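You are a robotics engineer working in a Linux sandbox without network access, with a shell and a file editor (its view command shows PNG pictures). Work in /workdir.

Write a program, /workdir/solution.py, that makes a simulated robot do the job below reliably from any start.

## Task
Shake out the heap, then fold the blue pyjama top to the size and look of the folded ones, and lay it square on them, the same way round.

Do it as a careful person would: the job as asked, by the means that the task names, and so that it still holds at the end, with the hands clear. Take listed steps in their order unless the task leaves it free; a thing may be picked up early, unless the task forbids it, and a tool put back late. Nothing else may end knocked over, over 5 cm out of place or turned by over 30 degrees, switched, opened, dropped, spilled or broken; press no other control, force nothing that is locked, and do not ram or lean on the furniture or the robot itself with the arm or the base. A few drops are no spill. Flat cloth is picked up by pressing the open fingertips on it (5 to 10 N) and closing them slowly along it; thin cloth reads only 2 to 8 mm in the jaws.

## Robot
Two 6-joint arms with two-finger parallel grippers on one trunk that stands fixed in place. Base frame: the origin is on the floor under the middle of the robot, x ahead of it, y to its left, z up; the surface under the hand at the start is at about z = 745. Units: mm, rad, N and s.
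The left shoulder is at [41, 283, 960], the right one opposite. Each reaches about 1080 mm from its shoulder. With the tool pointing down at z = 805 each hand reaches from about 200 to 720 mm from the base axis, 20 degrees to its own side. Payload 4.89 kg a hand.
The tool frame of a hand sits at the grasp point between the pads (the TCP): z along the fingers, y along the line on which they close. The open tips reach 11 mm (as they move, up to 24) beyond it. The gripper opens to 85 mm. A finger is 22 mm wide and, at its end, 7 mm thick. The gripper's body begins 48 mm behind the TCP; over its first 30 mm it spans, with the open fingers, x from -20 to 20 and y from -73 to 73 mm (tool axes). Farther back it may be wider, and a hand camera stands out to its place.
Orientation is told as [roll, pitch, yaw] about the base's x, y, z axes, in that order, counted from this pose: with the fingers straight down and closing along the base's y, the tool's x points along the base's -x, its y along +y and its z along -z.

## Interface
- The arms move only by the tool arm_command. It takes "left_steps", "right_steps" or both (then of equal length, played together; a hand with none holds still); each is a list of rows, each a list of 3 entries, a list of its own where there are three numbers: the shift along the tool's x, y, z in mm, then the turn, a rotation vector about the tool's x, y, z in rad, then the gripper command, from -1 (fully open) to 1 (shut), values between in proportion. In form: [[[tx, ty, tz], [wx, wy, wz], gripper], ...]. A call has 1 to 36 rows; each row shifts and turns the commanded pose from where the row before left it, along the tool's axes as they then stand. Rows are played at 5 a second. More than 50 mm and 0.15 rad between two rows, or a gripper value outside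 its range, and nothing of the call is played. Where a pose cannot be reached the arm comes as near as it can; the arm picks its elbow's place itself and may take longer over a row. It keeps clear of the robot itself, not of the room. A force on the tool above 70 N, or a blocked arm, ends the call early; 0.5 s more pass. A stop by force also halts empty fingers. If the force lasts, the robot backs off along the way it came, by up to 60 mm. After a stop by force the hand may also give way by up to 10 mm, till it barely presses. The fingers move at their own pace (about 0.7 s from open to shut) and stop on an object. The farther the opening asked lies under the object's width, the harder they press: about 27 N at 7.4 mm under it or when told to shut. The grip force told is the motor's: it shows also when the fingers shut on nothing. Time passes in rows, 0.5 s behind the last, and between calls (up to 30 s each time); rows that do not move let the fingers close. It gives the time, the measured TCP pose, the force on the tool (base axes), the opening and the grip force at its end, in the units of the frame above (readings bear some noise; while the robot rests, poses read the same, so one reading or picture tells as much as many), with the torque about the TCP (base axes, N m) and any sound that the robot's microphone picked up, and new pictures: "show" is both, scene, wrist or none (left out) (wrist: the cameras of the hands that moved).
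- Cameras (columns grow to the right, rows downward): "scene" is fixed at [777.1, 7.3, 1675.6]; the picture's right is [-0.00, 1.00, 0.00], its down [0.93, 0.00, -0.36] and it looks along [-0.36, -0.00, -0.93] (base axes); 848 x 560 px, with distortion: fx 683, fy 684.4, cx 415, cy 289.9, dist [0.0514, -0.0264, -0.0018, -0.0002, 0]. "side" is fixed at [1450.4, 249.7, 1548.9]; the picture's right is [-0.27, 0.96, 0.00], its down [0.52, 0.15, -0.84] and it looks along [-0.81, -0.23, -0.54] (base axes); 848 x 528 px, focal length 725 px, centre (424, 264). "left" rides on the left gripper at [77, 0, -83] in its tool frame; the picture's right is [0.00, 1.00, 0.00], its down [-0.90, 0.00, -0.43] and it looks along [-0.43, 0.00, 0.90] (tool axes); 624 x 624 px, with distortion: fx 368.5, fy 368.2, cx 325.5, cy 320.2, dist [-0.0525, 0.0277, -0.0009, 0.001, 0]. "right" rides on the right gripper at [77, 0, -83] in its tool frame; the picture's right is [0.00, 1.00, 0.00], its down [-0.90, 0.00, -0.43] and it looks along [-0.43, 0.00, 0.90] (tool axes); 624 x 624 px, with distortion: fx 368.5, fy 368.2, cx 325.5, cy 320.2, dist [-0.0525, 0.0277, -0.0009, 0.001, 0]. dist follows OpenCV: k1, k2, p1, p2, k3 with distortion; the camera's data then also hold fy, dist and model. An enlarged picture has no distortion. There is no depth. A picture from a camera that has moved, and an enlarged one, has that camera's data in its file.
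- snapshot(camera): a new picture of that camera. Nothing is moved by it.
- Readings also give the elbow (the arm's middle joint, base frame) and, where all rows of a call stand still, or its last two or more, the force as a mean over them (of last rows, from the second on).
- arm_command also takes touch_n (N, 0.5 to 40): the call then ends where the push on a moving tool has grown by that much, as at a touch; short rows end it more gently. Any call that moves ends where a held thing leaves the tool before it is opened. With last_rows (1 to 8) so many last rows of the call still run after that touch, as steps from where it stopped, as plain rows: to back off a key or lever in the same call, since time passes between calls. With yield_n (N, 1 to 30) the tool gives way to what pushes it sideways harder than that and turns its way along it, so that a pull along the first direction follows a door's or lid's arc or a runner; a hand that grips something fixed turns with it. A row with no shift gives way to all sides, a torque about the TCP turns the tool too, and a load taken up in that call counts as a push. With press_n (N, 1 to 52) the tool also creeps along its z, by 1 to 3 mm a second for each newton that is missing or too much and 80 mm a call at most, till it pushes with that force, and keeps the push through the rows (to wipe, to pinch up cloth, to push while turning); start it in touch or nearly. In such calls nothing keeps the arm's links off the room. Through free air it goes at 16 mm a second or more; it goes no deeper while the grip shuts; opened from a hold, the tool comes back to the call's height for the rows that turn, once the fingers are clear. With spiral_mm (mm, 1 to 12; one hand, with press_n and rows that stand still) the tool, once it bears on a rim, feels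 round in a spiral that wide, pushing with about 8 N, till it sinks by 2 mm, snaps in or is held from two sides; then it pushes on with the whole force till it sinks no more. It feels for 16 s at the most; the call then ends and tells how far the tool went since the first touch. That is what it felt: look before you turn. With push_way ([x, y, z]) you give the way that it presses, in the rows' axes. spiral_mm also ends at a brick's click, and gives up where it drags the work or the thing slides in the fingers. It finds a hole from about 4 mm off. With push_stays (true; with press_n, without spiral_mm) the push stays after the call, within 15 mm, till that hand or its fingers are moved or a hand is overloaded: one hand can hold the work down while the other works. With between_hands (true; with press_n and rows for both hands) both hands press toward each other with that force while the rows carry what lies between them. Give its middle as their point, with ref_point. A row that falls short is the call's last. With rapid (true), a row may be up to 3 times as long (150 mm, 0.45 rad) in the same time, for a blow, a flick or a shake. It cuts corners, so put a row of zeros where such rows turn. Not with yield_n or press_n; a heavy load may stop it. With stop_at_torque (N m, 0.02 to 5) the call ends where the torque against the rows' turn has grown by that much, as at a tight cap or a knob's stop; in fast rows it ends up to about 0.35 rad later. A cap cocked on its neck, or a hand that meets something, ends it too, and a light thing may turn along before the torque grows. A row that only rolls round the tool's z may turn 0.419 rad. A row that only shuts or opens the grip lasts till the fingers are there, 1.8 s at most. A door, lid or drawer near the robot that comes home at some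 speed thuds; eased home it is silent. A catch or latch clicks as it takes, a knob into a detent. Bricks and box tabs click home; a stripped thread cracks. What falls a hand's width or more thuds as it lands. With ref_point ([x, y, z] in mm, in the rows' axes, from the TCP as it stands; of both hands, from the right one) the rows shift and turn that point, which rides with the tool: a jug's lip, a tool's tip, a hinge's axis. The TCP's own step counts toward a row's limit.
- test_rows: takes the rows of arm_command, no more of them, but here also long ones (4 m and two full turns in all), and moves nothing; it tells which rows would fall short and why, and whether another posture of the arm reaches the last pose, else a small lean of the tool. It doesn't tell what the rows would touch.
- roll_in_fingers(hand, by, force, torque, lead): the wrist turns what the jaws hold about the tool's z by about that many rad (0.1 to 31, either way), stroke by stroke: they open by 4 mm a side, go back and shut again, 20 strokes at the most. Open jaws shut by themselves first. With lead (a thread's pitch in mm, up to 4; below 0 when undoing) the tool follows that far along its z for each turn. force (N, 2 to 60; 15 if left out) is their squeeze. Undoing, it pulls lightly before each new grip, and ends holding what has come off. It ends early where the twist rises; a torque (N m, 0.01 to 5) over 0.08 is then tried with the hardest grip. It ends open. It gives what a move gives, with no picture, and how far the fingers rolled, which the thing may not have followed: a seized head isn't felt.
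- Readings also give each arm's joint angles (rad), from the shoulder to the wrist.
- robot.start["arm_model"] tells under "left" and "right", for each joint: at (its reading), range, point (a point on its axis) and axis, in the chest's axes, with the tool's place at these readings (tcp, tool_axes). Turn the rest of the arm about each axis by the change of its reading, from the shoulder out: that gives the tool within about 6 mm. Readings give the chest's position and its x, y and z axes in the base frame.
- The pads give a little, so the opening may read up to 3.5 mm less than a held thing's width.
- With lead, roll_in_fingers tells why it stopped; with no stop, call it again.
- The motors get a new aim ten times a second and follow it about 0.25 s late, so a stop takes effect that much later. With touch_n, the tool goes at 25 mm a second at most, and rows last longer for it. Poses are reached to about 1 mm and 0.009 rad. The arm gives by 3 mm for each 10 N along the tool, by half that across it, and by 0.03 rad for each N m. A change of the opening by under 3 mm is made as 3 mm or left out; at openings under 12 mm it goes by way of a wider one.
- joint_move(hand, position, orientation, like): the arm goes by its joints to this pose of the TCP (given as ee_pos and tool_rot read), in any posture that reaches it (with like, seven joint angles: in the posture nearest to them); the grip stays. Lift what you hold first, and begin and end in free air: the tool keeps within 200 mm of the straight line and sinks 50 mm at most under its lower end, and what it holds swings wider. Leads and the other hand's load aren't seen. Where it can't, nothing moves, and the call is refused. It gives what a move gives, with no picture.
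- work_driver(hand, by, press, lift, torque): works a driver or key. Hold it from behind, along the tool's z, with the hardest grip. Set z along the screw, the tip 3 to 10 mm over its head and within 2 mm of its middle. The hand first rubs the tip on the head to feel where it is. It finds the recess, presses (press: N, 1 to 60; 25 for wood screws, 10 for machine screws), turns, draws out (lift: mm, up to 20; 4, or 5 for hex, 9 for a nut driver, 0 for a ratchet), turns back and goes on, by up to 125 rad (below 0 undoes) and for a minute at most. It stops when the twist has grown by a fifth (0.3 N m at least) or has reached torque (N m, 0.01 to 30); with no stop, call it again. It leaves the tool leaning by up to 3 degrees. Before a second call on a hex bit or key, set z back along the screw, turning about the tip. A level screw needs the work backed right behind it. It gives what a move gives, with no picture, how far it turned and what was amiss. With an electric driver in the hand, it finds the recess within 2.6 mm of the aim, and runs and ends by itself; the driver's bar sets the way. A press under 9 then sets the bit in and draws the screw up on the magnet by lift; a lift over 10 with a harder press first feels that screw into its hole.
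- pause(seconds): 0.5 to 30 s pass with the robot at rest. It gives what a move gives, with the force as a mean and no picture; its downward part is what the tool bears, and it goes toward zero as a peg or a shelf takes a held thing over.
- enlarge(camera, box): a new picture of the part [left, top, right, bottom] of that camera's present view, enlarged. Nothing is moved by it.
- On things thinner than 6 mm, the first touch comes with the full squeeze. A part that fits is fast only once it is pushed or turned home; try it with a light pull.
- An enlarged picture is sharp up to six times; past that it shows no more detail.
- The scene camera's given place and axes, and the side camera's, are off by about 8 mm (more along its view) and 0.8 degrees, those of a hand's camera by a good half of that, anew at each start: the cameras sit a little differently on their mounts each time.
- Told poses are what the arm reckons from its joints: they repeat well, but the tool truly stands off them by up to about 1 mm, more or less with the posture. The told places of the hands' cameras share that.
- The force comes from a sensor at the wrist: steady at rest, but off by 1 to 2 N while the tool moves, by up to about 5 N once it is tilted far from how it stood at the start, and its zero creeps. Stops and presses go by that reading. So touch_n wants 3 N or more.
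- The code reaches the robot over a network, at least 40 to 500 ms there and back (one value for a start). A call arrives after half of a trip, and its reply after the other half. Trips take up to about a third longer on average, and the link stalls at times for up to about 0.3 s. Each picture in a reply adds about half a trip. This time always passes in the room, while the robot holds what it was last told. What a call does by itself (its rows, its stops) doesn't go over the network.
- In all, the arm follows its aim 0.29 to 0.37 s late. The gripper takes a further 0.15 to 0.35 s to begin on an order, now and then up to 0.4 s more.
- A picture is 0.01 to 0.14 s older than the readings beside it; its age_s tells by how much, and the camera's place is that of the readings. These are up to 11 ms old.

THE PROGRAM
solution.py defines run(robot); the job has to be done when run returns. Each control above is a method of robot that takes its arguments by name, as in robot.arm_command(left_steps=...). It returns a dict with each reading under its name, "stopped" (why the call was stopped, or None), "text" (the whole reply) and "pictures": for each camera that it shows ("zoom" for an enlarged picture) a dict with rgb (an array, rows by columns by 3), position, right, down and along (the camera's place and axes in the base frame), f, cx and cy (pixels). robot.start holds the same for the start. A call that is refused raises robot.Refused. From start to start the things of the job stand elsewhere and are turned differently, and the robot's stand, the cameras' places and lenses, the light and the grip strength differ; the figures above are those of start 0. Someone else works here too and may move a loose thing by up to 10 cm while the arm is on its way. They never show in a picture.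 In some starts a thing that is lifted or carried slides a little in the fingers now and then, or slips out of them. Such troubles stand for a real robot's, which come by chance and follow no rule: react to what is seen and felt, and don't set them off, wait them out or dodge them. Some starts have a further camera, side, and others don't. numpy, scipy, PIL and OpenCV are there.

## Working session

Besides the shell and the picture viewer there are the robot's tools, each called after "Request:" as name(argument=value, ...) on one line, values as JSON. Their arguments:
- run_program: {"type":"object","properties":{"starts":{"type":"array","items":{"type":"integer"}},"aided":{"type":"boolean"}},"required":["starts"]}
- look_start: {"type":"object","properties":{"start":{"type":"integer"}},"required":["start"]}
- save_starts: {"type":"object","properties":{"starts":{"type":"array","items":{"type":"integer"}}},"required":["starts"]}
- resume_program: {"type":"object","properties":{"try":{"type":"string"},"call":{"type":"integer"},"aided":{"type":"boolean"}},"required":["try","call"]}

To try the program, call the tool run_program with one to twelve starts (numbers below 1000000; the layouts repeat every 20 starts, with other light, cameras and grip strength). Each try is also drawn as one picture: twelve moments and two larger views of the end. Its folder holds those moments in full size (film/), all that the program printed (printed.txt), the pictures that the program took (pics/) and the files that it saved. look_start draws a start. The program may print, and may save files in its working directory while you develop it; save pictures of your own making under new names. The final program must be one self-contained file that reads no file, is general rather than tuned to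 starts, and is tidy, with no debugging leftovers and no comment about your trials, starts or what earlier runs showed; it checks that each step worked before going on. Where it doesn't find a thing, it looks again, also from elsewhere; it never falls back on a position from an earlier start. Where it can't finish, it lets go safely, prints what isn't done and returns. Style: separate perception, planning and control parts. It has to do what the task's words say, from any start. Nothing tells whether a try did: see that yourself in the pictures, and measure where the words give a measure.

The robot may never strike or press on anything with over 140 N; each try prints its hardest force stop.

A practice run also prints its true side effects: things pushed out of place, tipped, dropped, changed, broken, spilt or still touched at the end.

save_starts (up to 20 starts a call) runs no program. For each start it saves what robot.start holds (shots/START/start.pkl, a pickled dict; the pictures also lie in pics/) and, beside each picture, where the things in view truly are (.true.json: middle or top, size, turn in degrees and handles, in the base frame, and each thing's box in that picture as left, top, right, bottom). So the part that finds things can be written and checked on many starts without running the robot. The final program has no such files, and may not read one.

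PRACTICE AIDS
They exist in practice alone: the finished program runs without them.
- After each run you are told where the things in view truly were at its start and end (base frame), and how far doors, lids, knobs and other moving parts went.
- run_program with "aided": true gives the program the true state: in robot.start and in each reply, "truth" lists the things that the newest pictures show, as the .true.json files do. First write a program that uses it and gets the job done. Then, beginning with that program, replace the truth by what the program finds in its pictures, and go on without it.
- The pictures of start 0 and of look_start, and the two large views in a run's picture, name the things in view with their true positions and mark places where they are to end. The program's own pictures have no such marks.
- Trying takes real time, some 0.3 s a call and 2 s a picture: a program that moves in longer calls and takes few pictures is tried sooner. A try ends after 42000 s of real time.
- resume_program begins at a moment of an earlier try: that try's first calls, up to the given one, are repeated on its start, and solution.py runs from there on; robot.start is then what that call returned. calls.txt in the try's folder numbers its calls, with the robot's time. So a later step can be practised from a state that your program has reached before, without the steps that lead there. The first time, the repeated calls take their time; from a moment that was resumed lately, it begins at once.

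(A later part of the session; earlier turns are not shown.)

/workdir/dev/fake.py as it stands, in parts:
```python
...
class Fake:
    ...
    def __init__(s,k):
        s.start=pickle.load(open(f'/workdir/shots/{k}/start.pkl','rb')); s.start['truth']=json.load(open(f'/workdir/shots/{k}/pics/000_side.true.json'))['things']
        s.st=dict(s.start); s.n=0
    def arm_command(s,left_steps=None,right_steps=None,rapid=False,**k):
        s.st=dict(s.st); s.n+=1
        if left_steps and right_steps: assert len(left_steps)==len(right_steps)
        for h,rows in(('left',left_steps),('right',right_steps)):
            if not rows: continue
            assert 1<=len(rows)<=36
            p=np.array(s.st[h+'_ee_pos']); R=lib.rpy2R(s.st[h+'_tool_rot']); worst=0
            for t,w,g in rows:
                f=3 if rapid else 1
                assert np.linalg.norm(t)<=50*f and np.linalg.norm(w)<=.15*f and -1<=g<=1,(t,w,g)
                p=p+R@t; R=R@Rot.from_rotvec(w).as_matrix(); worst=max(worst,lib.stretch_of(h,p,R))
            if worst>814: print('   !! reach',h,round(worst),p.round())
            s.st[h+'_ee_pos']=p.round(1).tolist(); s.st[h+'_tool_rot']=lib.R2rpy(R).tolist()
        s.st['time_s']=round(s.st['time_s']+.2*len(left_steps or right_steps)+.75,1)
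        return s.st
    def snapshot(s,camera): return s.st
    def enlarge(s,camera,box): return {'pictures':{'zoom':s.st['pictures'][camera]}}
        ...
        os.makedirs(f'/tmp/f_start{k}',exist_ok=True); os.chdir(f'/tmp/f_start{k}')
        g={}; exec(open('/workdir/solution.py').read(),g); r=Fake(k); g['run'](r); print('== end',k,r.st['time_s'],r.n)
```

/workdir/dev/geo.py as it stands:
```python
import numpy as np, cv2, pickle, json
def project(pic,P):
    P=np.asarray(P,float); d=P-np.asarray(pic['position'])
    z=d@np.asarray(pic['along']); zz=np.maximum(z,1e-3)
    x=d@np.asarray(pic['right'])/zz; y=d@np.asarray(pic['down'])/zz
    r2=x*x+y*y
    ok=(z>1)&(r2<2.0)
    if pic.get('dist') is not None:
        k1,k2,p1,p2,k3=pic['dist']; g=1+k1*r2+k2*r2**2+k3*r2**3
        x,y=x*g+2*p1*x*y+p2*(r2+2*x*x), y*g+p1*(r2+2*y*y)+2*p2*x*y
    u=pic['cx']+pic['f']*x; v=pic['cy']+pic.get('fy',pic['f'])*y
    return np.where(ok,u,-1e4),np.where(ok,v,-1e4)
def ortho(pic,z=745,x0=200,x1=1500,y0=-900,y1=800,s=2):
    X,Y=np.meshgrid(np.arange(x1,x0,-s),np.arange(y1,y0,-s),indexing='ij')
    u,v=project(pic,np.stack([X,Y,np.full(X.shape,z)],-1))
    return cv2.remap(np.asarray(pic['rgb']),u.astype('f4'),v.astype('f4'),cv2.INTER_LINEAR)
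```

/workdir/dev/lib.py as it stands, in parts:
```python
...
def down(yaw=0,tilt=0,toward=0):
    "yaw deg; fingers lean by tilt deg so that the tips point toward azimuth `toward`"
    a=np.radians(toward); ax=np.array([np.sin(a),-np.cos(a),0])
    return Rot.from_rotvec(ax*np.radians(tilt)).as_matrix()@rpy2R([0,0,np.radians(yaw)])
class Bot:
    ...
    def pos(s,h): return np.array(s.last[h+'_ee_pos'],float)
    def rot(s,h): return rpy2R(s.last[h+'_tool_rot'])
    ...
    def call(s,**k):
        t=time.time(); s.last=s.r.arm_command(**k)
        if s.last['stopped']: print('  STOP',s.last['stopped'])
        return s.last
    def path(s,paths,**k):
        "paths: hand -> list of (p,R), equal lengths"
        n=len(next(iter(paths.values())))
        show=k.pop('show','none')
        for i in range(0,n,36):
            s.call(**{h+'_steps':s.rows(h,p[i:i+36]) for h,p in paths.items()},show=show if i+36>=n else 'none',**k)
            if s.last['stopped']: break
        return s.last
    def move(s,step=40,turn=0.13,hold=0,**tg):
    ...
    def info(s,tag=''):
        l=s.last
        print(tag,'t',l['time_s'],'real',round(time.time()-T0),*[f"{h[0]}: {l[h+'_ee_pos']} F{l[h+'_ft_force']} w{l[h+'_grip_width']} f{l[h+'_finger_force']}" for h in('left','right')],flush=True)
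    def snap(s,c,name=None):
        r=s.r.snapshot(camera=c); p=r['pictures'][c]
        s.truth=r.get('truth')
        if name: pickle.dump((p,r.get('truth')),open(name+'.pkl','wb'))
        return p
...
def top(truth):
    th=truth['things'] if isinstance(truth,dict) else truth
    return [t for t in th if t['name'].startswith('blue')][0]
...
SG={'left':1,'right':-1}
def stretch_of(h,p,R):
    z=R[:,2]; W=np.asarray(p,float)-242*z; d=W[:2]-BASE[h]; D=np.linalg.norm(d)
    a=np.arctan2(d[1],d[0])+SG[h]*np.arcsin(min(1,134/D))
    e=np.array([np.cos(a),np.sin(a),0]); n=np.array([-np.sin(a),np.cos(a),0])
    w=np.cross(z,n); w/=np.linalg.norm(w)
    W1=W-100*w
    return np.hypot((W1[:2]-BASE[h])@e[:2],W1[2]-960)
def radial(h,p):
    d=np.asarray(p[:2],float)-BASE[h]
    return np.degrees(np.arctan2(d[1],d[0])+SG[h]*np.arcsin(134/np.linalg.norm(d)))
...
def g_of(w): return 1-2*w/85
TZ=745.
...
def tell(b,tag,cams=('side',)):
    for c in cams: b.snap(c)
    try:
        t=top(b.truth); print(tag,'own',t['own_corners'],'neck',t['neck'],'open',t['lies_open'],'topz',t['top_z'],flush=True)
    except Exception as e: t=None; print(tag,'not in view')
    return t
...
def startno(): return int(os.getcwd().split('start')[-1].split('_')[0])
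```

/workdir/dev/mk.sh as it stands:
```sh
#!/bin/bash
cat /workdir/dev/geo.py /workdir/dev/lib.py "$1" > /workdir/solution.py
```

```bash
cd /workdir; sed -n 1,12p runs/004_start7/printed.txt | sed -E 's/\.0([],])/\1/g' | cut -c1-190; python3 - <<'E'
import cv2,numpy as np,glob
a=cv2.imread('runs/004_start0/pics/027_zoom.png'); print(a.shape)
b=cv2.imread('runs/004_start3/pics/018_left.png')[230:480]
c=cv2.imread('runs/004_start0/pics/008_left.png')[200:450]
d=cv2.imread('runs/004_start2/pics/019_side.png')[170:480]
h=a.shape[0]
a=a[int(h*.38):int(h*.75),:int(h*.7)]; a=cv2.resize(a,None,fx=1248/a.shape[1],fy=1248/a.shape[1],interpolation=cv2.INTER_CUBIC)
d=cv2.resize(d,(1248,int(310*1248/848)))
cv2.imwrite('/tmp/a.jpg',np.vstack([a,np.hstack([b,c]),d]),[1,92])
E
```

```text
[ 764. -114.  746.] [ 716. -311.  746.]
  over t 2.2 real 30 l: [532, 176.4, 1103.3] F[-0.1, -0.8, -0.2] w85.1 f0.1 r: [718.1, -296.2, 780.8] F[-0.7, -0.8, -0.1] w30.0 f0.1
  pinched t 11.2 real 358 l: [531.8, 176.5, 1103.4] F[-0.3, -0.6, -0.4] w85.1 f0.0 r: [718.1, -296.1, 775] F[0.4, 0.8, 6.8] w5.3 f4.8
one own [[807, -270, 747], [736, -237, 747], [709, -136, 746], [713, -384, 746]] neck [655, -201, 747] open 0.24 topz 829.0
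  over t 15.7 real 483 l: [710.3, -151.2, 781.4] F[-0.8, -0.6, -0.2] w30.0 f0.0 r: [717.1, -355.6, 811.6] F[0.1, -0.2, -0.7] w4.3 f3.1
  pinched t 24.7 real 752 l: [710.3, -151.7, 771.3] F[0.2, -1.9, 7.2] w5.0 f3.7 r: [716.8, -355.9, 811.8] F[-0.1, -0.3, -0.6] w4.3 f2.9
lift t 28.0 real 834 l: [818.6, 99.7, 996.5] F[0.1, -1.1, -0.7] w4.3 f3.1 r: [819.5, -261.8, 999.9] F[-0.4, -0.2, 0.2] w4.3 f3.3
lift t 30.3 real 885 l: [849.9, 199.6, 1280] F[-1.9, -4, 0.6] w5.0 f5.0 r: [850.6, -200.4, 1281.5] F[-0.2, 2.2, 2] w5.0 f3.4
hang own [[902, -190, 990], [891, 107, 983], [850, 198, 1251], [872, -207, 1182]] neck [872, -16, 1173] open 0.19 topz 1271.0
  STOP stopped in row 2 (right hand): the held thing left the tool; the commanded pose is now the measured one
  stretch t 32.4 real 939 l: [850.1, 212.6, 1280] F[-1.4, -1.4, 0.4] w3.3 f25.8 r: [850.8, -213.8, 1280.4] F[0.2, 0.2, 2.8] w0.0 f20.8
  stretch t 34.5 real 973 l: [850.3, 225.4, 1280] F[-1.4, -1.6, 0.9] w3.3 f26.2 r: [851.2, -225, 1280.4] F[0.7, -0.7, 2.9] w0.0 f21.1
(624, 624, 3)
```

View /tmp/a.jpg

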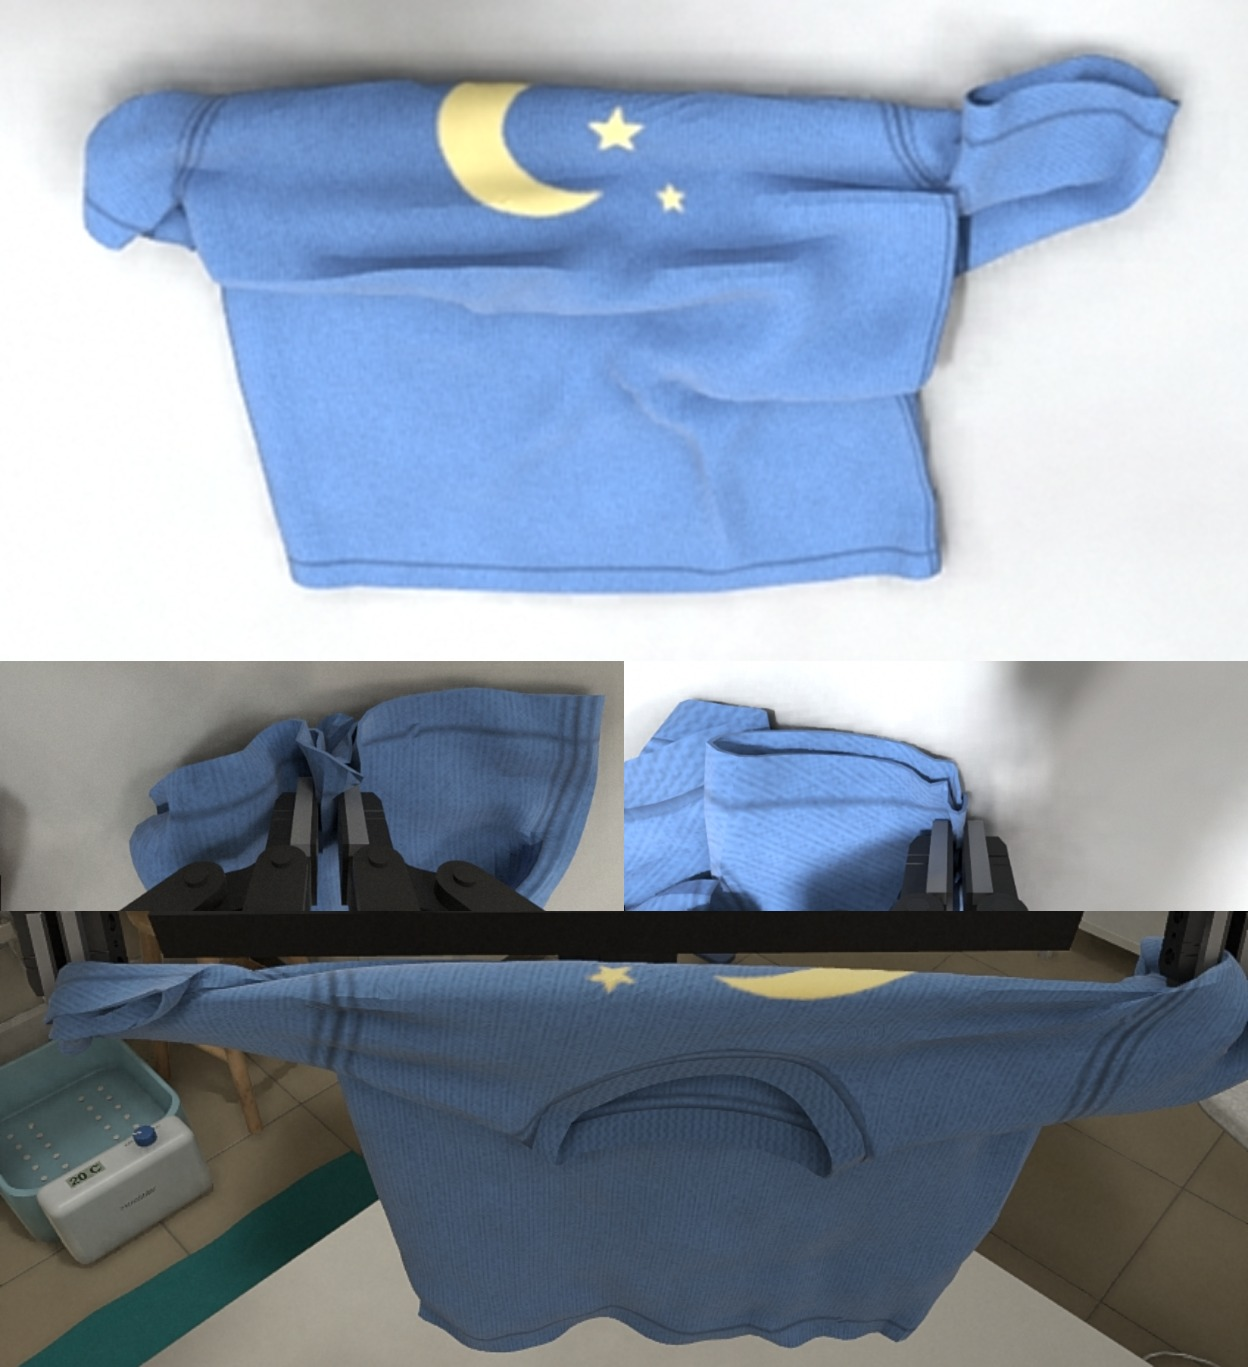

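```bash
cd /workdir; tail -4 runs/004_start0/calls.txt; tail -4 runs/004_start2/calls.txt
cat >> dev/lib.py <<'E'
# ---------------- second generation primitives
def U(az): return np.array([np.cos(np.radians(az)),np.sin(np.radians(az)),0.])
def AZ(v): return float(np.degrees(np.arctan2(v[1],v[0])))
def wrap(a): return (a+180)%360-180
def lean(R,tilt,toward):
    a=np.radians(toward); return Rot.from_rotvec(np.array([np.sin(a),-np.cos(a),0])*np.radians(tilt)).as_matrix()@R
def ease(h,p,R,lim=803):
    if stretch_of(h,p,R)<=lim: return R
    az=radial(h,p); ts=np.arange(0,100,4.); v=[stretch_of(h,p,lean(R,t,az)) for t in ts]
    ok=[i for i,x in enumerate(v) if x<=lim]
    if not ok: return lean(R,ts[int(np.argmin(v))],az)
    i=ok[0]; return lean(R,ts[i]-4*(lim-v[i])/(v[i-1]-v[i]),az)
def glide(b,step=45,turn=.14,hold=0,**tg):
    "tg: hand -> list of (p,R nominal); leans the tool where the reach needs it"
    k={a:tg.pop(a) for a in list(tg) if a not in('left','right')}
    fine={}
    for h,w in tg.items():
        l=[(b.pos(h),b.rot(h))]+[(np.array(p,float),R) for p,R in w]; f=[l[0]]
        l=[l[0]]+[(p,ease(h,p,R)) for p,R in l[1:]]
        for (p,R),(q,Q) in zip(l,l[1:]):
            v=Rot.from_matrix(R.T@Q).as_rotvec()
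            for t in np.linspace(0,1,25)[1:]:
                x=p+(q-p)*t; f.append((x,ease(h,x,R@Rot.from_rotvec(v*t).as_matrix(),808)))
        fine[h]=f
    n=len(next(iter(fine.values())))
    cost=np.r_[0,np.cumsum([max(max(np.linalg.norm(f[i][0]-f[i-1][0])/step,Rot.from_matrix(f[i-1][1].T@f[i][1]).magnitude()/turn) for f in fine.values())+1e-6 for i in range(1,n)])]
    idx=np.interp(np.linspace(0,cost[-1],int(np.ceil(cost[-1]))+1)[1:],cost,np.arange(n))
    paths={}
    for h,f in fine.items():
        o=[]
        for x in idx:
            i=min(int(x),n-2); t=x-i; (p,R),(q,Q)=f[i],f[i+1]
            o.append((p+(q-p)*t,R@Rot.from_rotvec(Rot.from_matrix(R.T@Q).as_rotvec()*t).as_matrix()))
        paths[h]=o+[o[-1]]*hold
    b.path(paths,**k)
    for h in paths:
        e=np.linalg.norm(b.pos(h)-paths[h][-1][0])
        if e>6 and not k.get('touch_n'): print('  short',h,round(e),b.pos(h),paths[h][-1][0].round(),[l for l in b.last['text'].split('\n') if 'reach' in l or 'clear' in l])
def pinch2(b,tg,opening=40,force=7,above=70):
    "tg: hand -> (contact point xyz on the surface, R)"
    w={}
    for h,(p,R) in tg.items():
        b.grip[h]=g_of(opening); z=R[:,2]; t=np.arccos(min(1,-z[2]))
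        q=np.array(p,float)-z*22+[0,0,11*np.sin(t)+10]
        w[h]=[(q+[0,0,above],R),(q,R)]
    glide(b,step=49,turn=.147,**w)
    way=np.mean([R.T@[0,0,-1] for p,R in tg.values()],axis=0)
    gs=[g_of(opening)]*3+[1,1]
    b.call(**{h+'_steps':[[[0,0,0],[0,0,0],float(g)] for g in gs] for h in tg},press_n=force,push_way=(way/np.linalg.norm(way)).tolist(),show='wrist')
    for h in tg: b.grip[h]=1
    b.info('  pinched')
def grip_rot(h,p,close_az,near_yaw=0,lim=803):
    "closing along close_az; leans about the closing line where the reach needs it"
    yaw=near_yaw+(close_az-90-near_yaw+90)%180-90
    tw=yaw if abs(wrap(yaw-radial(h,p)))<90 else yaw+180
    best=None
    for t in range(0,52,2):
        R=down(yaw,t,tw); s=stretch_of(h,np.array(p,float)-R[:,2]*22+[0,0,8],R)
        if s<=lim: return R
        if best is None or s<best[0]: best=(s,R)
    print('  grip out of reach',h,p,best[0]); return best[1]
def letgo(b,hands,opening=28,back=45,up=30):
    for h in hands: b.grip[h]=g_of(opening)
    b.path({h:[(b.pos(h),b.rot(h))] for h in hands})
    glide(b,step=30,**{h:[(b.pos(h)-b.rot(h)[:,2]*back,b.rot(h)),(b.pos(h)-b.rot(h)[:,2]*back+[0,0,up],b.rot(h))] for h in hands})
def look(b,name,c,zoom=True):
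    c=np.array([c[0],c[1],TZ]); w={}
    for h in('left','right'):
        p=np.array([min(c[0]-130,640),c[1]*.5+SG[h]*150,1230.]); d=c-(p+[-77,0,83])
        az=AZ(d); el=np.degrees(np.arctan2(np.hypot(d[0],d[1]),-d[2]))
        w[h]=[(p,lean(down(0,-12,0),el,az))]
    glide(b,step=49,turn=.147,hold=1,show='both',**w); b.info('look')
    r=dict(b.last); r['zoom']={}
    t=top(b.last['truth']); print(name,'own',t['own_corners'],'neck',t['neck'],'open',t['lies_open'],'topz',t['top_z'],'corners',t['corners'],'pile',[(x['centre'],x['yaw']) for x in b.last['truth'] if 'yaw' in x],flush=True)
    if zoom:
        for h in('left','right'):
            u,v=project(b.last['pictures'][h],np.array(t['centre'])); u=float(np.clip(u,170,454)); v=float(np.clip(v,170,454))
            r['zoom'][h]=b.r.enlarge(camera=h,box=[int(u-170),int(v-170),int(u+170),int(v+170)])['pictures']['zoom']
    pickle.dump(r,open(name+'.pkl','wb'))
    return t
def variant(tag):
    for i in range(100):
        try: os.mkdir(f'/tmp/var_{tag}_{i}'); return i
        except FileExistsError: pass
def UV(u,v,z=TZ): return np.array([(u+v)/2**.5,(v-u)/2**.5,z])
def pile_of(truth):
    x=max([t for t in truth if 'yaw' in t],key=lambda t:t['centre'][2]); return np.array([*x['centre'][:2],786.]),x['yaw']+90
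E
cat > dev/e4.py <<'E'
LR=('left','right'); Z=np.array([0,0,1.])
def both(b,fn,keys,**k):
    w=[fn(*x) for x in keys]
    glide(b,**{h:[x[h] for x in w] for h in LR},**k)
def hem_pinch(b,t):
    oc=np.array(t['own_corners'])[:2]; oc[:,2]=TZ; oc=oc[np.argsort(-oc[:,1])]
    e=(oc[0]-oc[1])/np.linalg.norm(oc[0]-oc[1]); n=np.array([-e[1],e[0],0])
    P={'left':oc[0]-e*16+n*16,'right':oc[1]+e*16+n*16}
    pinch2(b,{h:(P[h],grip_rot(h,P[h],AZ(e))) for h in LR})
    return np.linalg.norm(P['left']-P['right'])
def bar(span,yaw0=0):
    "hands on a bar: centre, azimuth of the left hand, lean and where to"
    def f(c,az,tilt=0,toward=0,dz=0):
        return {h:(c+SG[h]*U(az)*span/2+Z*dz*SG[h]/2,down(az-90+(yaw0[h] if isinstance(yaw0,dict) else yaw0),tilt,toward)) for h in LR}
    return f
def frame(t):
    oc=np.array(t['own_corners']); o=(oc[0]+oc[1])/2; o[2]=TZ; a=np.array(t['neck'])-o; a[2]=0; L=np.linalg.norm(a); print('L',L,'W',np.linalg.norm(oc[0]-oc[1]))
    return o,a/L,L
def line_pinch(b,P,line_az,perp=True):
    y0={h:(-90*SG[h] if perp else 0) for h in LR}
    pinch2(b,{h:(P[h],grip_rot(h,P[h],line_az+(90 if perp else 0),line_az-90+y0[h])) for h in LR})
    return bar(np.linalg.norm((P['left']-P['right'])[:2])+4,y0)
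def tuck(b,f,c0,c1,az,out,n,dz=0):
    "c0 where pinched, c1 where the fold is to lie, out: azimuth outward, n flap length"
    d=U(out)
    both(b,f,[(c0+Z*70,az,0,0,dz),(c1-d*(n*.95)+Z*(n+40),az,0,0,dz)],step=35); b.info('  peeled'); b.snap('scene'); b.snap('side')
    both(b,f,[(c1-d*(n*.6)+Z*(n*.7+25),az,15,out+180,dz),(c1-d*20+Z*42,az,35,out+180,dz),(c1+d*4+Z*33,az,40,out+180,dz)],step=28); b.info('  tucked')
    letgo(b,LR)
def run(robot):
    b=Bot(robot); k=startno(); var=variant(f'a{k}'); print('VARIANT',k,var,time.time())
    tr=robot.snapshot(camera='left')['truth']; t=top(tr); pc,caz=pile_of(tr); print(t,pc,caz)
    span=hem_pinch(b,t); f=bar(span); c=(b.pos('left')+b.pos('right'))/2
    both(b,f,[(c+[-60,0,150],90),(np.array([850,0,1220.]),90)]); b.info('lift')
    f=bar(292); both(b,f,[(np.array([850,0,1220.]),90)],hold=1,show='both'); b.info('taut'); tell(b,'hang')
    if k==0:
        # lay it on the pile from the hem, then three tucks there
        d=U(caz+180); az=caz-90; L0=355; end=pc-d*114+d*(L0-22); end[2]=TZ
        both(b,f,[(pc-d*170+Z*(L0+60),az),(pc-d*120+Z*(L0-20),az),(end-d*60+Z*90,az,20,caz),(end+Z*38,az,35,caz)],step=40); b.info('laid'); letgo(b,LR)
        t=look(b,'flat',pc+d*60); o,a,L=frame(t); n=np.array([-a[1],a[0],0])
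        for sd in(1,-1):
            P={'right':o+a*(L-28)+n*sd*86+Z*41,'left':o+a*22+n*sd*92}
            az=AZ(P['left']-P['right']); f=line_pinch(b,P,az); c0=(P['left']+P['right'])/2
            tuck(b,f,c0,c0+n*sd*2,az,AZ(n*sd),135,dz=-41)
            t=look(b,f'side{sd}',pc+d*60)
        c0=o+a*(L-215); c0[2]=786; P={'left':c0-n*72,'right':c0+n*72}; az=AZ(-n)
        f=line_pinch(b,P,az); tuck(b,f,c0,pc+d*112,az,caz+180,L-215)
        look(b,'end',pc); return
    v0=770
    both(b,f,[(UV(680,v0-30,1150),45),(UV(660,v0-10,1090),45),(UV(340,v0,840),45,15,-45),(UV(290,v0,783),45,35,-45)],step=42); b.info('laid'); letgo(b,LR)
    t=look(b,'flat',UV(450,v0)); o,a,L=frame(t); n=np.array([-a[1],a[0],0])
    P={'right':o+a*(L-28)-n*93,'left':o+a*20-n*93}; az=AZ(-a)
    f=line_pinch(b,P,az,perp=var!=2); c0=(P['left']+P['right'])/2
    both(b,f,[(c0+n*60+Z*120,az),(c0+n*60+Z*400,az)],hold=1,show='both'); b.info('line hang'); tell(b,'hang')
    mid=(L-28+20)/2
    if var==1: az=caz-180; s=U(caz-90); c=pc+U(caz)*(114+30-(L-mid))-s*94
    else: az=60; s=U(150); c=np.array([880,-190,TZ])
    both(b,f,[(c+s*185+Z*390,az),(c+s*175+Z*335,az),(c+s*10+Z*205,az),(c-s*28+Z*195,az)],step=35); b.info('flap down'); b.snap('scene'); b.snap('side')
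    both(b,f,[(c+s*60+Z*170,az,10,az-90),(c+s*150+Z*88,az,30,az-90),(c+s*192+Z*36,az,40,az-90)],step=30,show='both'); b.info('draped'); letgo(b,LR)
    t=look(b,'strip',c+s*94); a=-U(az); nk=c+s*94+a*(L-mid)
    c0=nk-a*224; n=np.array([-a[1],a[0],0]); P={'left':c0-n*72,'right':c0+n*72}; az=AZ(-n); d=U(caz+180)
    f=line_pinch(b,P,az,perp=var!=2)
    if var==1: tuck(b,f,c0,pc+d*112,az,caz+180,L-224)
    elif var==0:
        both(b,f,[(c0+a*120+Z*150,az),(c0+a*200+Z*330,az),(pc-d*140+Z*290,caz-90)],hold=1,show='both'); b.info('fold hang'); b.snap('side'); az=caz-90
        both(b,f,[(pc-d*120+Z*235,az),(pc+d*80+Z*55,az,30,caz),(pc+d*116+Z*36,az,40,caz)],step=30); letgo(b,LR)
    else:
        tuck(b,f,c0,c0,az,AZ(-a),L-224); t=look(b,'packet',c0+a*110)
        c0=c0+a*100; P={'left':c0-n*82,'right':c0+n*82}
        pinch2(b,{h:(P[h]+Z*10,grip_rot(h,P[h],az,az-90)) for h in LR},opening=50,force=9); f=bar(164)
        both(b,f,[(c0+Z*200,az),(pc+d*12+Z*170,caz-90)],hold=1,show='both'); b.snap('side'); b.info('carry')
        both(b,f,[(pc+d*12+Z*34,caz-90)],step=25); letgo(b,LR,opening=40)
    look(b,'end',pc)
E
cat >> dev/fake.py <<'E'
E
python3 - <<'E'
import re
s=open('/workdir/dev/fake.py').read()
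s=s.replace("        s.st=dict(s.start); s.n=0","""        if os.environ.get('STATE'):
            s.start=pickle.load(open(os.environ['STATE'].replace('#',str(k)),'rb'))
        s.st=dict(s.start); s.n=0""")
s=s.replace("        return s.st\n    def snapshot","""        if os.environ.get('FLAT') and s.n>=3:
            s.st['truth']=[dict(s.st['truth'][0],**eval(os.environ['FLAT']))]+s.st['truth'][1:]
        return s.st\n    def snapshot""")
s=s.replace("r=Fake(k); g['run'](r)","r=Fake(k); g['run'](r); os.system('rm -f *.pkl')")
open('/workdir/dev/fake.py','w').write(s)
E
dev/mk.sh dev/e4.py; rm -rf /tmp/var_*
STATE=/workdir/runs/004_start#/flat.pkl FLAT="dict(own_corners=[[850,440,747],[624,214,747],[0,0,0],[0,0,0]],neck=[988,76,747])" python3 dev/fake.py 2 2 2 | grep -E "reach|==|Error|short"
STATE=/workdir/runs/004_start#/flat.pkl FLAT="dict(own_corners=[[605,308,747],[807,60,747],[0,0,0],[0,0,0]],neck=[430,-40,747])" python3 dev/fake.py 0 | grep -E "reach|==|Error|short"; rm -rf /tmp/var_*
```

```text
19 36.1 s arm_command
20 39.0 s arm_command
21 39.2 s enlarge
22 39.4 s enlarge
19 37.2 s arm_command
20 40.2 s arm_command
21 40.5 s enlarge
22 40.7 s enlargeTraceback (most recent call last):
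  File "/workdir/dev/fake.py", line 35, in <module>
    g={}; exec(open('/workdir/solution.py').read(),g); r=Fake(k); g['run'](r); os.system('rm -f *.pkl'); print('== end',k,r.st['time_s'],r.n)
                                                                  ~~~~~~~~^^^
  File "<string>", line 257, in run
  File "<string>", line 226, in pile_of
ValueError: max() iterable argument is empty
Traceback (most recent call last):
  File "/workdir/dev/fake.py", line 35, in <module>
    g={}; exec(open('/workdir/solution.py').read(),g); r=Fake(k); g['run'](r); os.system('rm -f *.pkl'); print('== end',k,r.st['time_s'],r.n)
                                                                  ~~~~~~~~^^^
  File "<string>", line 257, in run
  File "<string>", line 226, in pile_of
ValueError: max() iterable argument is empty
```

```bash
cd /workdir
sed -i "s/tr=robot.snapshot(camera='left')\['truth'\]; t=top(tr); pc,caz=pile_of(tr)/t=top(robot.snapshot(camera='left')['truth']); pc,caz=pile_of(robot.snapshot(camera='side')['truth'])/" dev/e4.py
python3 - <<'E'
s=open('/workdir/dev/fake.py').read()
s=s.replace("""            s.start=pickle.load(open(os.environ['STATE'].replace('#',str(k)),'rb'))""","""            tr=s.start['truth']; s.start=pickle.load(open(os.environ['STATE'].replace('#',str(k)),'rb')); s.start['truth']=s.start['truth'][:1]+tr[1:]""")
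open('/workdir/dev/fake.py','w').write(s)
E
dev/mk.sh dev/e4.py; rm -rf /tmp/var_*
STATE=/workdir/runs/004_start#/flat.pkl FLAT="dict(own_corners=[[850,440,747],[624,214,747],[0,0,0],[0,0,0]],neck=[988,76,747])" python3 dev/fake.py 2 2 2 | grep -E "reach|==|Error|short"
STATE=/workdir/runs/004_start#/flat.pkl FLAT="dict(own_corners=[[605,308,747],[807,60,747],[0,0,0],[0,0,0]],neck=[430,-40,747])" python3 dev/fake.py 0 | grep -E "reach|==|Error|short"; rm -rf /tmp/var_*
```

```text
Traceback (most recent call last):
  File "/workdir/dev/fake.py", line 35, in <module>
    g={}; exec(open('/workdir/solution.py').read(),g); r=Fake(k); g['run'](r); os.system('rm -f *.pkl'); print('== end',k,r.st['time_s'],r.n)
                                                                  ~~~~~~~~^^^
  File "<string>", line 260, in run
  File "<string>", line 126, in tell
  File "<string>", line 83, in snap
KeyError: 'side'
Traceback (most recent call last):
  File "/workdir/dev/fake.py", line 35, in <module>
    g={}; exec(open('/workdir/solution.py').read(),g); r=Fake(k); g['run'](r); os.system('rm -f *.pkl'); print('== end',k,r.st['time_s'],r.n)
                                                                  ~~~~~~~~^^^
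  File "<string>", line 260, in run
  File "<string>", line 126, in tell
  File "<string>", line 83, in snap
KeyError: 'side'
```

```bash
cd /workdir; sed -i "s/    def snapshot(s,camera): return s.st/    def snapshot(s,camera): return dict(s.st,pictures={camera:s.st['pictures']['left']})/" dev/fake.py; rm -rf /tmp/var_*
STATE=/workdir/runs/004_start#/flat.pkl FLAT="dict(own_corners=[[850,440,747],[624,214,747],[0,0,0],[0,0,0]],neck=[988,76,747])" python3 dev/fake.py 2 2 2 | grep -E "reach|==|Error|short"
STATE=/workdir/runs/004_start#/flat.pkl FLAT="dict(own_corners=[[605,308,747],[807,60,747],[0,0,0],[0,0,0]],neck=[430,-40,747])" python3 dev/fake.py 0 | grep -E "reach|==|Error|short"; rm -rf /tmp/var_*
```

```text
   !! reach left 828 [853. 443. 783.]
  grip out of reach right [902.44007948  30.03805922 745.        ] 812.618538759714
== end 2 105.1 23
   !! reach left 828 [853. 443. 783.]
  grip out of reach right [902.44007948  30.03805922 745.        ] 812.618538759714
== end 2 102.1 23
   !! reach left 828 [853. 443. 783.]
== end 2 110.2 30
== end 0 111.2 29
```

```bash
cd /workdir; sed -i 's/v0=770/v0=750/; s/UV(680,v0-30,1150)/UV(650,v0-50,1150)/; s/UV(660,v0-10,1090)/UV(640,v0-25,1085)/' dev/e4.py
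cat > dev/e5.py <<'E'
def run(robot):
    b=Bot(robot); print('abs',time.time(),os.getcwd())
    for i in range(3): b.move(left=(b.pos('left')+[0,0,20],None),hold=5,show='wrist')
    print('abs',time.time())
E
dev/mk.sh dev/e5.py
```

```text
(no output)
```

Request:
resume_program(try="003_start0", call=1, aided=true)

```text
start 0: the program ran to its end; ended at 8 s after 3 calls; force stops 0; side effects: none; picture: runs/005_start0/film.png
truly, at the start (base frame, mm): blue pyjama top middle [728.0, -218.0, 777.0], its own corners (two of the hem, then the upper outer ends) [[799.0, -268.0, 747.0], [731.0, -227.0, 746.0], [764.0, -114.0, 746.0], [716.0, -311.0, 746.0]], the middle of its top edge [684.0, -135.0, 747.0], 20% lying open; folded pyjama top middle [519.0, 32.0, 776.0], turned 129.0 degrees; folded pyjama top middle [511.0, 32.0, 755.0], turned 126.0 degrees
truly, at the end (base frame, mm): blue pyjama top middle [728.0, -218.0, 777.0], its own corners (two of the hem, then the upper outer ends) [[799.0, -268.0, 747.0], [731.0, -227.0, 746.0], [764.0, -114.0, 746.0], [716.0, -311.0, 746.0]], the middle of its top edge [684.0, -135.0, 747.0], 20% lying open
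abs 1798415250.6769352 /workdir/runs/005_start0
abs 1798415269.079409
```

Request:
resume_program(try="003_start1", call=1, aided=true)

```text
start 1: the program ran to its end; ended at 9 s after 3 calls; force stops 0; side effects: none; picture: runs/006_start1/film.png
truly, at the start (base frame, mm): blue pyjama top middle [743.0, -206.0, 777.0], its own corners (two of the hem, then the upper outer ends) [[672.0, -156.0, 747.0], [740.0, -198.0, 746.0], [707.0, -310.0, 746.0], [755.0, -114.0, 746.0]], the middle of its top edge [786.0, -289.0, 747.0], 21% lying open; folded pyjama top middle [581.0, -45.0, 776.0], turned 123.0 degrees; folded pyjama top middle [573.0, -43.0, 755.0], turned 120.0 degrees
truly, at the end (base frame, mm): blue pyjama top middle [743.0, -206.0, 777.0], its own corners (two of the hem, then the upper outer ends) [[672.0, -156.0, 747.0], [740.0, -198.0, 746.0], [707.0, -310.0, 746.0], [755.0, -114.0, 746.0]], the middle of its top edge [786.0, -289.0, 747.0], 21% lying open
abs 1798415342.1486166 /workdir/runs/006_start1
abs 1798415361.4756064
```

```bash
cd /workdir; python3 - <<'E'
s=open('dev/e4.py').read()
s=s.replace("def run(robot):",'''def quick(b,robot):
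    "aided short cut from the heap to a state with the hem free"
    t=top(robot.start['truth']); oc=np.array(t['own_corners']); c=np.array(t['centre'])
    def inward(p,c): v=(c-p)[:2]; return np.r_[p[:2]+v/np.linalg.norm(v)*15,TZ]
    p=inward(oc[2] if oc[2][1]<oc[3][1] else oc[3],c); pinch2(b,{'right':(p,down())},above=90)
    b.move(right=(b.pos('right')+[0,-60,40],None)); t=tell(b,'one'); oc=np.array(t['own_corners'])
    p=inward(oc[2] if oc[2][1]>oc[3][1] else oc[3],np.array(t['centre'])); pinch2(b,{'left':(p,down(-30))},above=90)
    f=bar(345); both(b,f,[(np.array([830,-60,1000.]),90)]); f=bar(385)
    both(b,f,[(np.array([950,0,1130.]),90),(np.array([1020,0,1040.]),90),(np.array([745,0,800.]),90,25,0)]); b.info('quick laid'); letgo(b,LR,opening=40)
    return tell(b,'quick',('left',))
def run(robot):''')
s=s.replace("k=startno(); var=variant(f'a{k}'); print('VARIANT',k,var,time.time())","k=startno()%20; var=startno()//20; print('VARIANT',k,var,time.time())")
s=s.replace("t=top(robot.snapshot(camera='left')['truth']); pc,caz=pile_of(robot.snapshot(camera='side')['truth']); print(t,pc,caz)","pc,caz=pile_of(robot.start['truth']); t=quick(b,robot)")
s=s.replace("    if k==0:\n",'''    if k==0 and var==1:
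        X=lambda x,z: np.array([x,0,z*1.])
        both(b,f,[(X(1030,1150),90),(X(1050,1085),90),(X(750,840),90,15,0),(X(700,783),90,35,0)],step=42); b.info('laid'); letgo(b,LR)
        t=look(b,'flat',X(870,TZ)); o,a,L=frame(t); n=np.array([-a[1],a[0],0])
        for sd,own,oth in((1,'left','right'),(-1,'right','left')):
            oc=np.array(t['own_corners']); oc[:,2]=TZ
            H=max(oc[:2],key=lambda p:sd*p@n)+a*18-n*sd*16; S=max(oc[2:],key=lambda p:sd*p@n)-a*14-n*sd*22
            P={own:S,oth:H}; R={h:grip_rot(h,P[h],AZ(n)) for h in LR}
            pinch2(b,{h:(P[h],R[h]) for h in LR}); w={}
            for h in LR:
                r=(P[h]-o)@n*sd-92; m=P[h]-n*sd*r
                w[h]=[(m+n*sd*r*np.cos(q)+Z*(30+r*.8*np.sin(q)),lean(R[h],q*12,AZ(n*sd))) for q in np.linspace(0,np.pi,6)[1:]]
            glide(b,step=25,**w); b.info('side folded'); letgo(b,LR)
            t=look(b,f'side{sd}',X(870,TZ))
        P={h:o+a*(L-22)+n*SG[h]*72 for h in LR}
        pinch2(b,{h:(P[h],grip_rot(h,P[h],AZ(n))) for h in LR}); f=bar(146); c0=o+a*(L-22); d=U(caz+180); az=caz-90; m=L-229
        both(b,f,[(c0-a*150+Z*200,90),(c0-a*300+Z*430,90),(pc+d*(114-m-30)+Z*(L+40),az)],hold=1,show='both'); b.snap('side'); b.info('strip hang')
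        both(b,f,[(pc+d*(114-m-15)+Z*(L-5),az),(pc+d*135+Z*225,az),(pc+d*30+Z*190,az,10,caz+180),(pc-d*70+Z*95,az,25,caz+180),(pc-d*100+Z*40,az,35,caz+180)],step=30); letgo(b,LR)
        look(b,'end',pc); return
    if k==0:
''')
old=s[s.index("    both(b,f,[(c+s*185+Z*390"):s.index("    t=look(b,'strip'")]
new='''    if var==3:
        both(b,f,[(c-s*130+Z*350,az),(c-s*120+Z*300,az),(c+s*150+Z*70,az,30,az-90),(c+s*192+Z*34,az,40,az-90)],step=35); b.info('first under'); letgo(b,LR)
        look(b,'first',c+s*60); P={'right':c+s*6-U(az)*(L-48)/2,'left':c+s*6+U(az)*(L-48)/2}
        f=line_pinch(b,P,az,perp=False); tuck(b,f,c+s*6,c+s*4,az,az-90,130)
    else:
'''+''.join('    '+l+'\n' for l in old.splitlines())
s=s.replace(old,new)
s=s.replace("f=line_pinch(b,P,az,perp=var!=2)\n    if var==1","f=line_pinch(b,P,az,perp=var!=2)\n    if var==1")
open('dev/e4.py','w').write(s)
s=open('dev/fake.py').read()
s=s.replace("shots/{k}/","shots/{k%20}/").replace("s.n>=3:","s.n>=int(os.environ.get('AT',3)):")
s=s.replace("        if os.environ.get('FLAT')","        if os.environ.get('QUICK') and s.n>=6:\n            s.st['truth']=[dict(s.st['truth'][0],own_corners=[[990,150,747],[990,-150,747],[0,0,0],[0,0,0]])]+s.st['truth'][1:]\n        if os.environ.get('FLAT')")
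open('dev/fake.py','w').write(s)
E
dev/mk.sh dev/e4.py; export QUICK=1 AT=13
FLAT="dict(own_corners=[[836,426,747],[610,200,747],[0,0,0],[0,0,0]],neck=[974,62,747])" python3 dev/fake.py 2 22 42 62 | grep -E "reach|==|Error|short"
FLAT="dict(own_corners=[[605,308,747],[807,60,747],[0,0,0],[0,0,0]],neck=[430,-40,747])" python3 dev/fake.py 0 | grep -E "reach|==|Error|short"
FLAT="dict(own_corners=[[690,160,747],[690,-160,747],[975,225,747],[975,-225,747]],neck=[1045,0,747])" python3 dev/fake.py 20 | grep -E "reach|==|Error|short"
```

```text
== end 2 80.6 32
== end 22 77.8 32
== end 42 86.2 39
   !! reach left 884 [791.  41. 779.]
== end 62 106.0 45
== end 0 90.2 38
   !! reach left 819 [961. -19. 775.]
   !! reach left 819 [961. -19. 775.]
   !! reach right 819 [961.  19. 775.]
   !! reach right 819 [961.  19. 775.]
== end 20 82.6 36
```

```bash
cd /workdir; sed -i 's/np.array(\[880,-190,TZ\])/np.array([835,-175,TZ])/' dev/e4.py; dev/mk.sh dev/e4.py; export QUICK=1 AT=13
FLAT="dict(own_corners=[[836,426,747],[610,200,747],[0,0,0],[0,0,0]],neck=[974,62,747])" python3 dev/fake.py 2 22 42 62 | grep -E "reach|==|Error|short"
```

```text
== end 2 80.4 32
== end 22 77.8 32
== end 42 86.0 39
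   !! reach left 832 [746.  56. 779.]
== end 62 105.2 45
```

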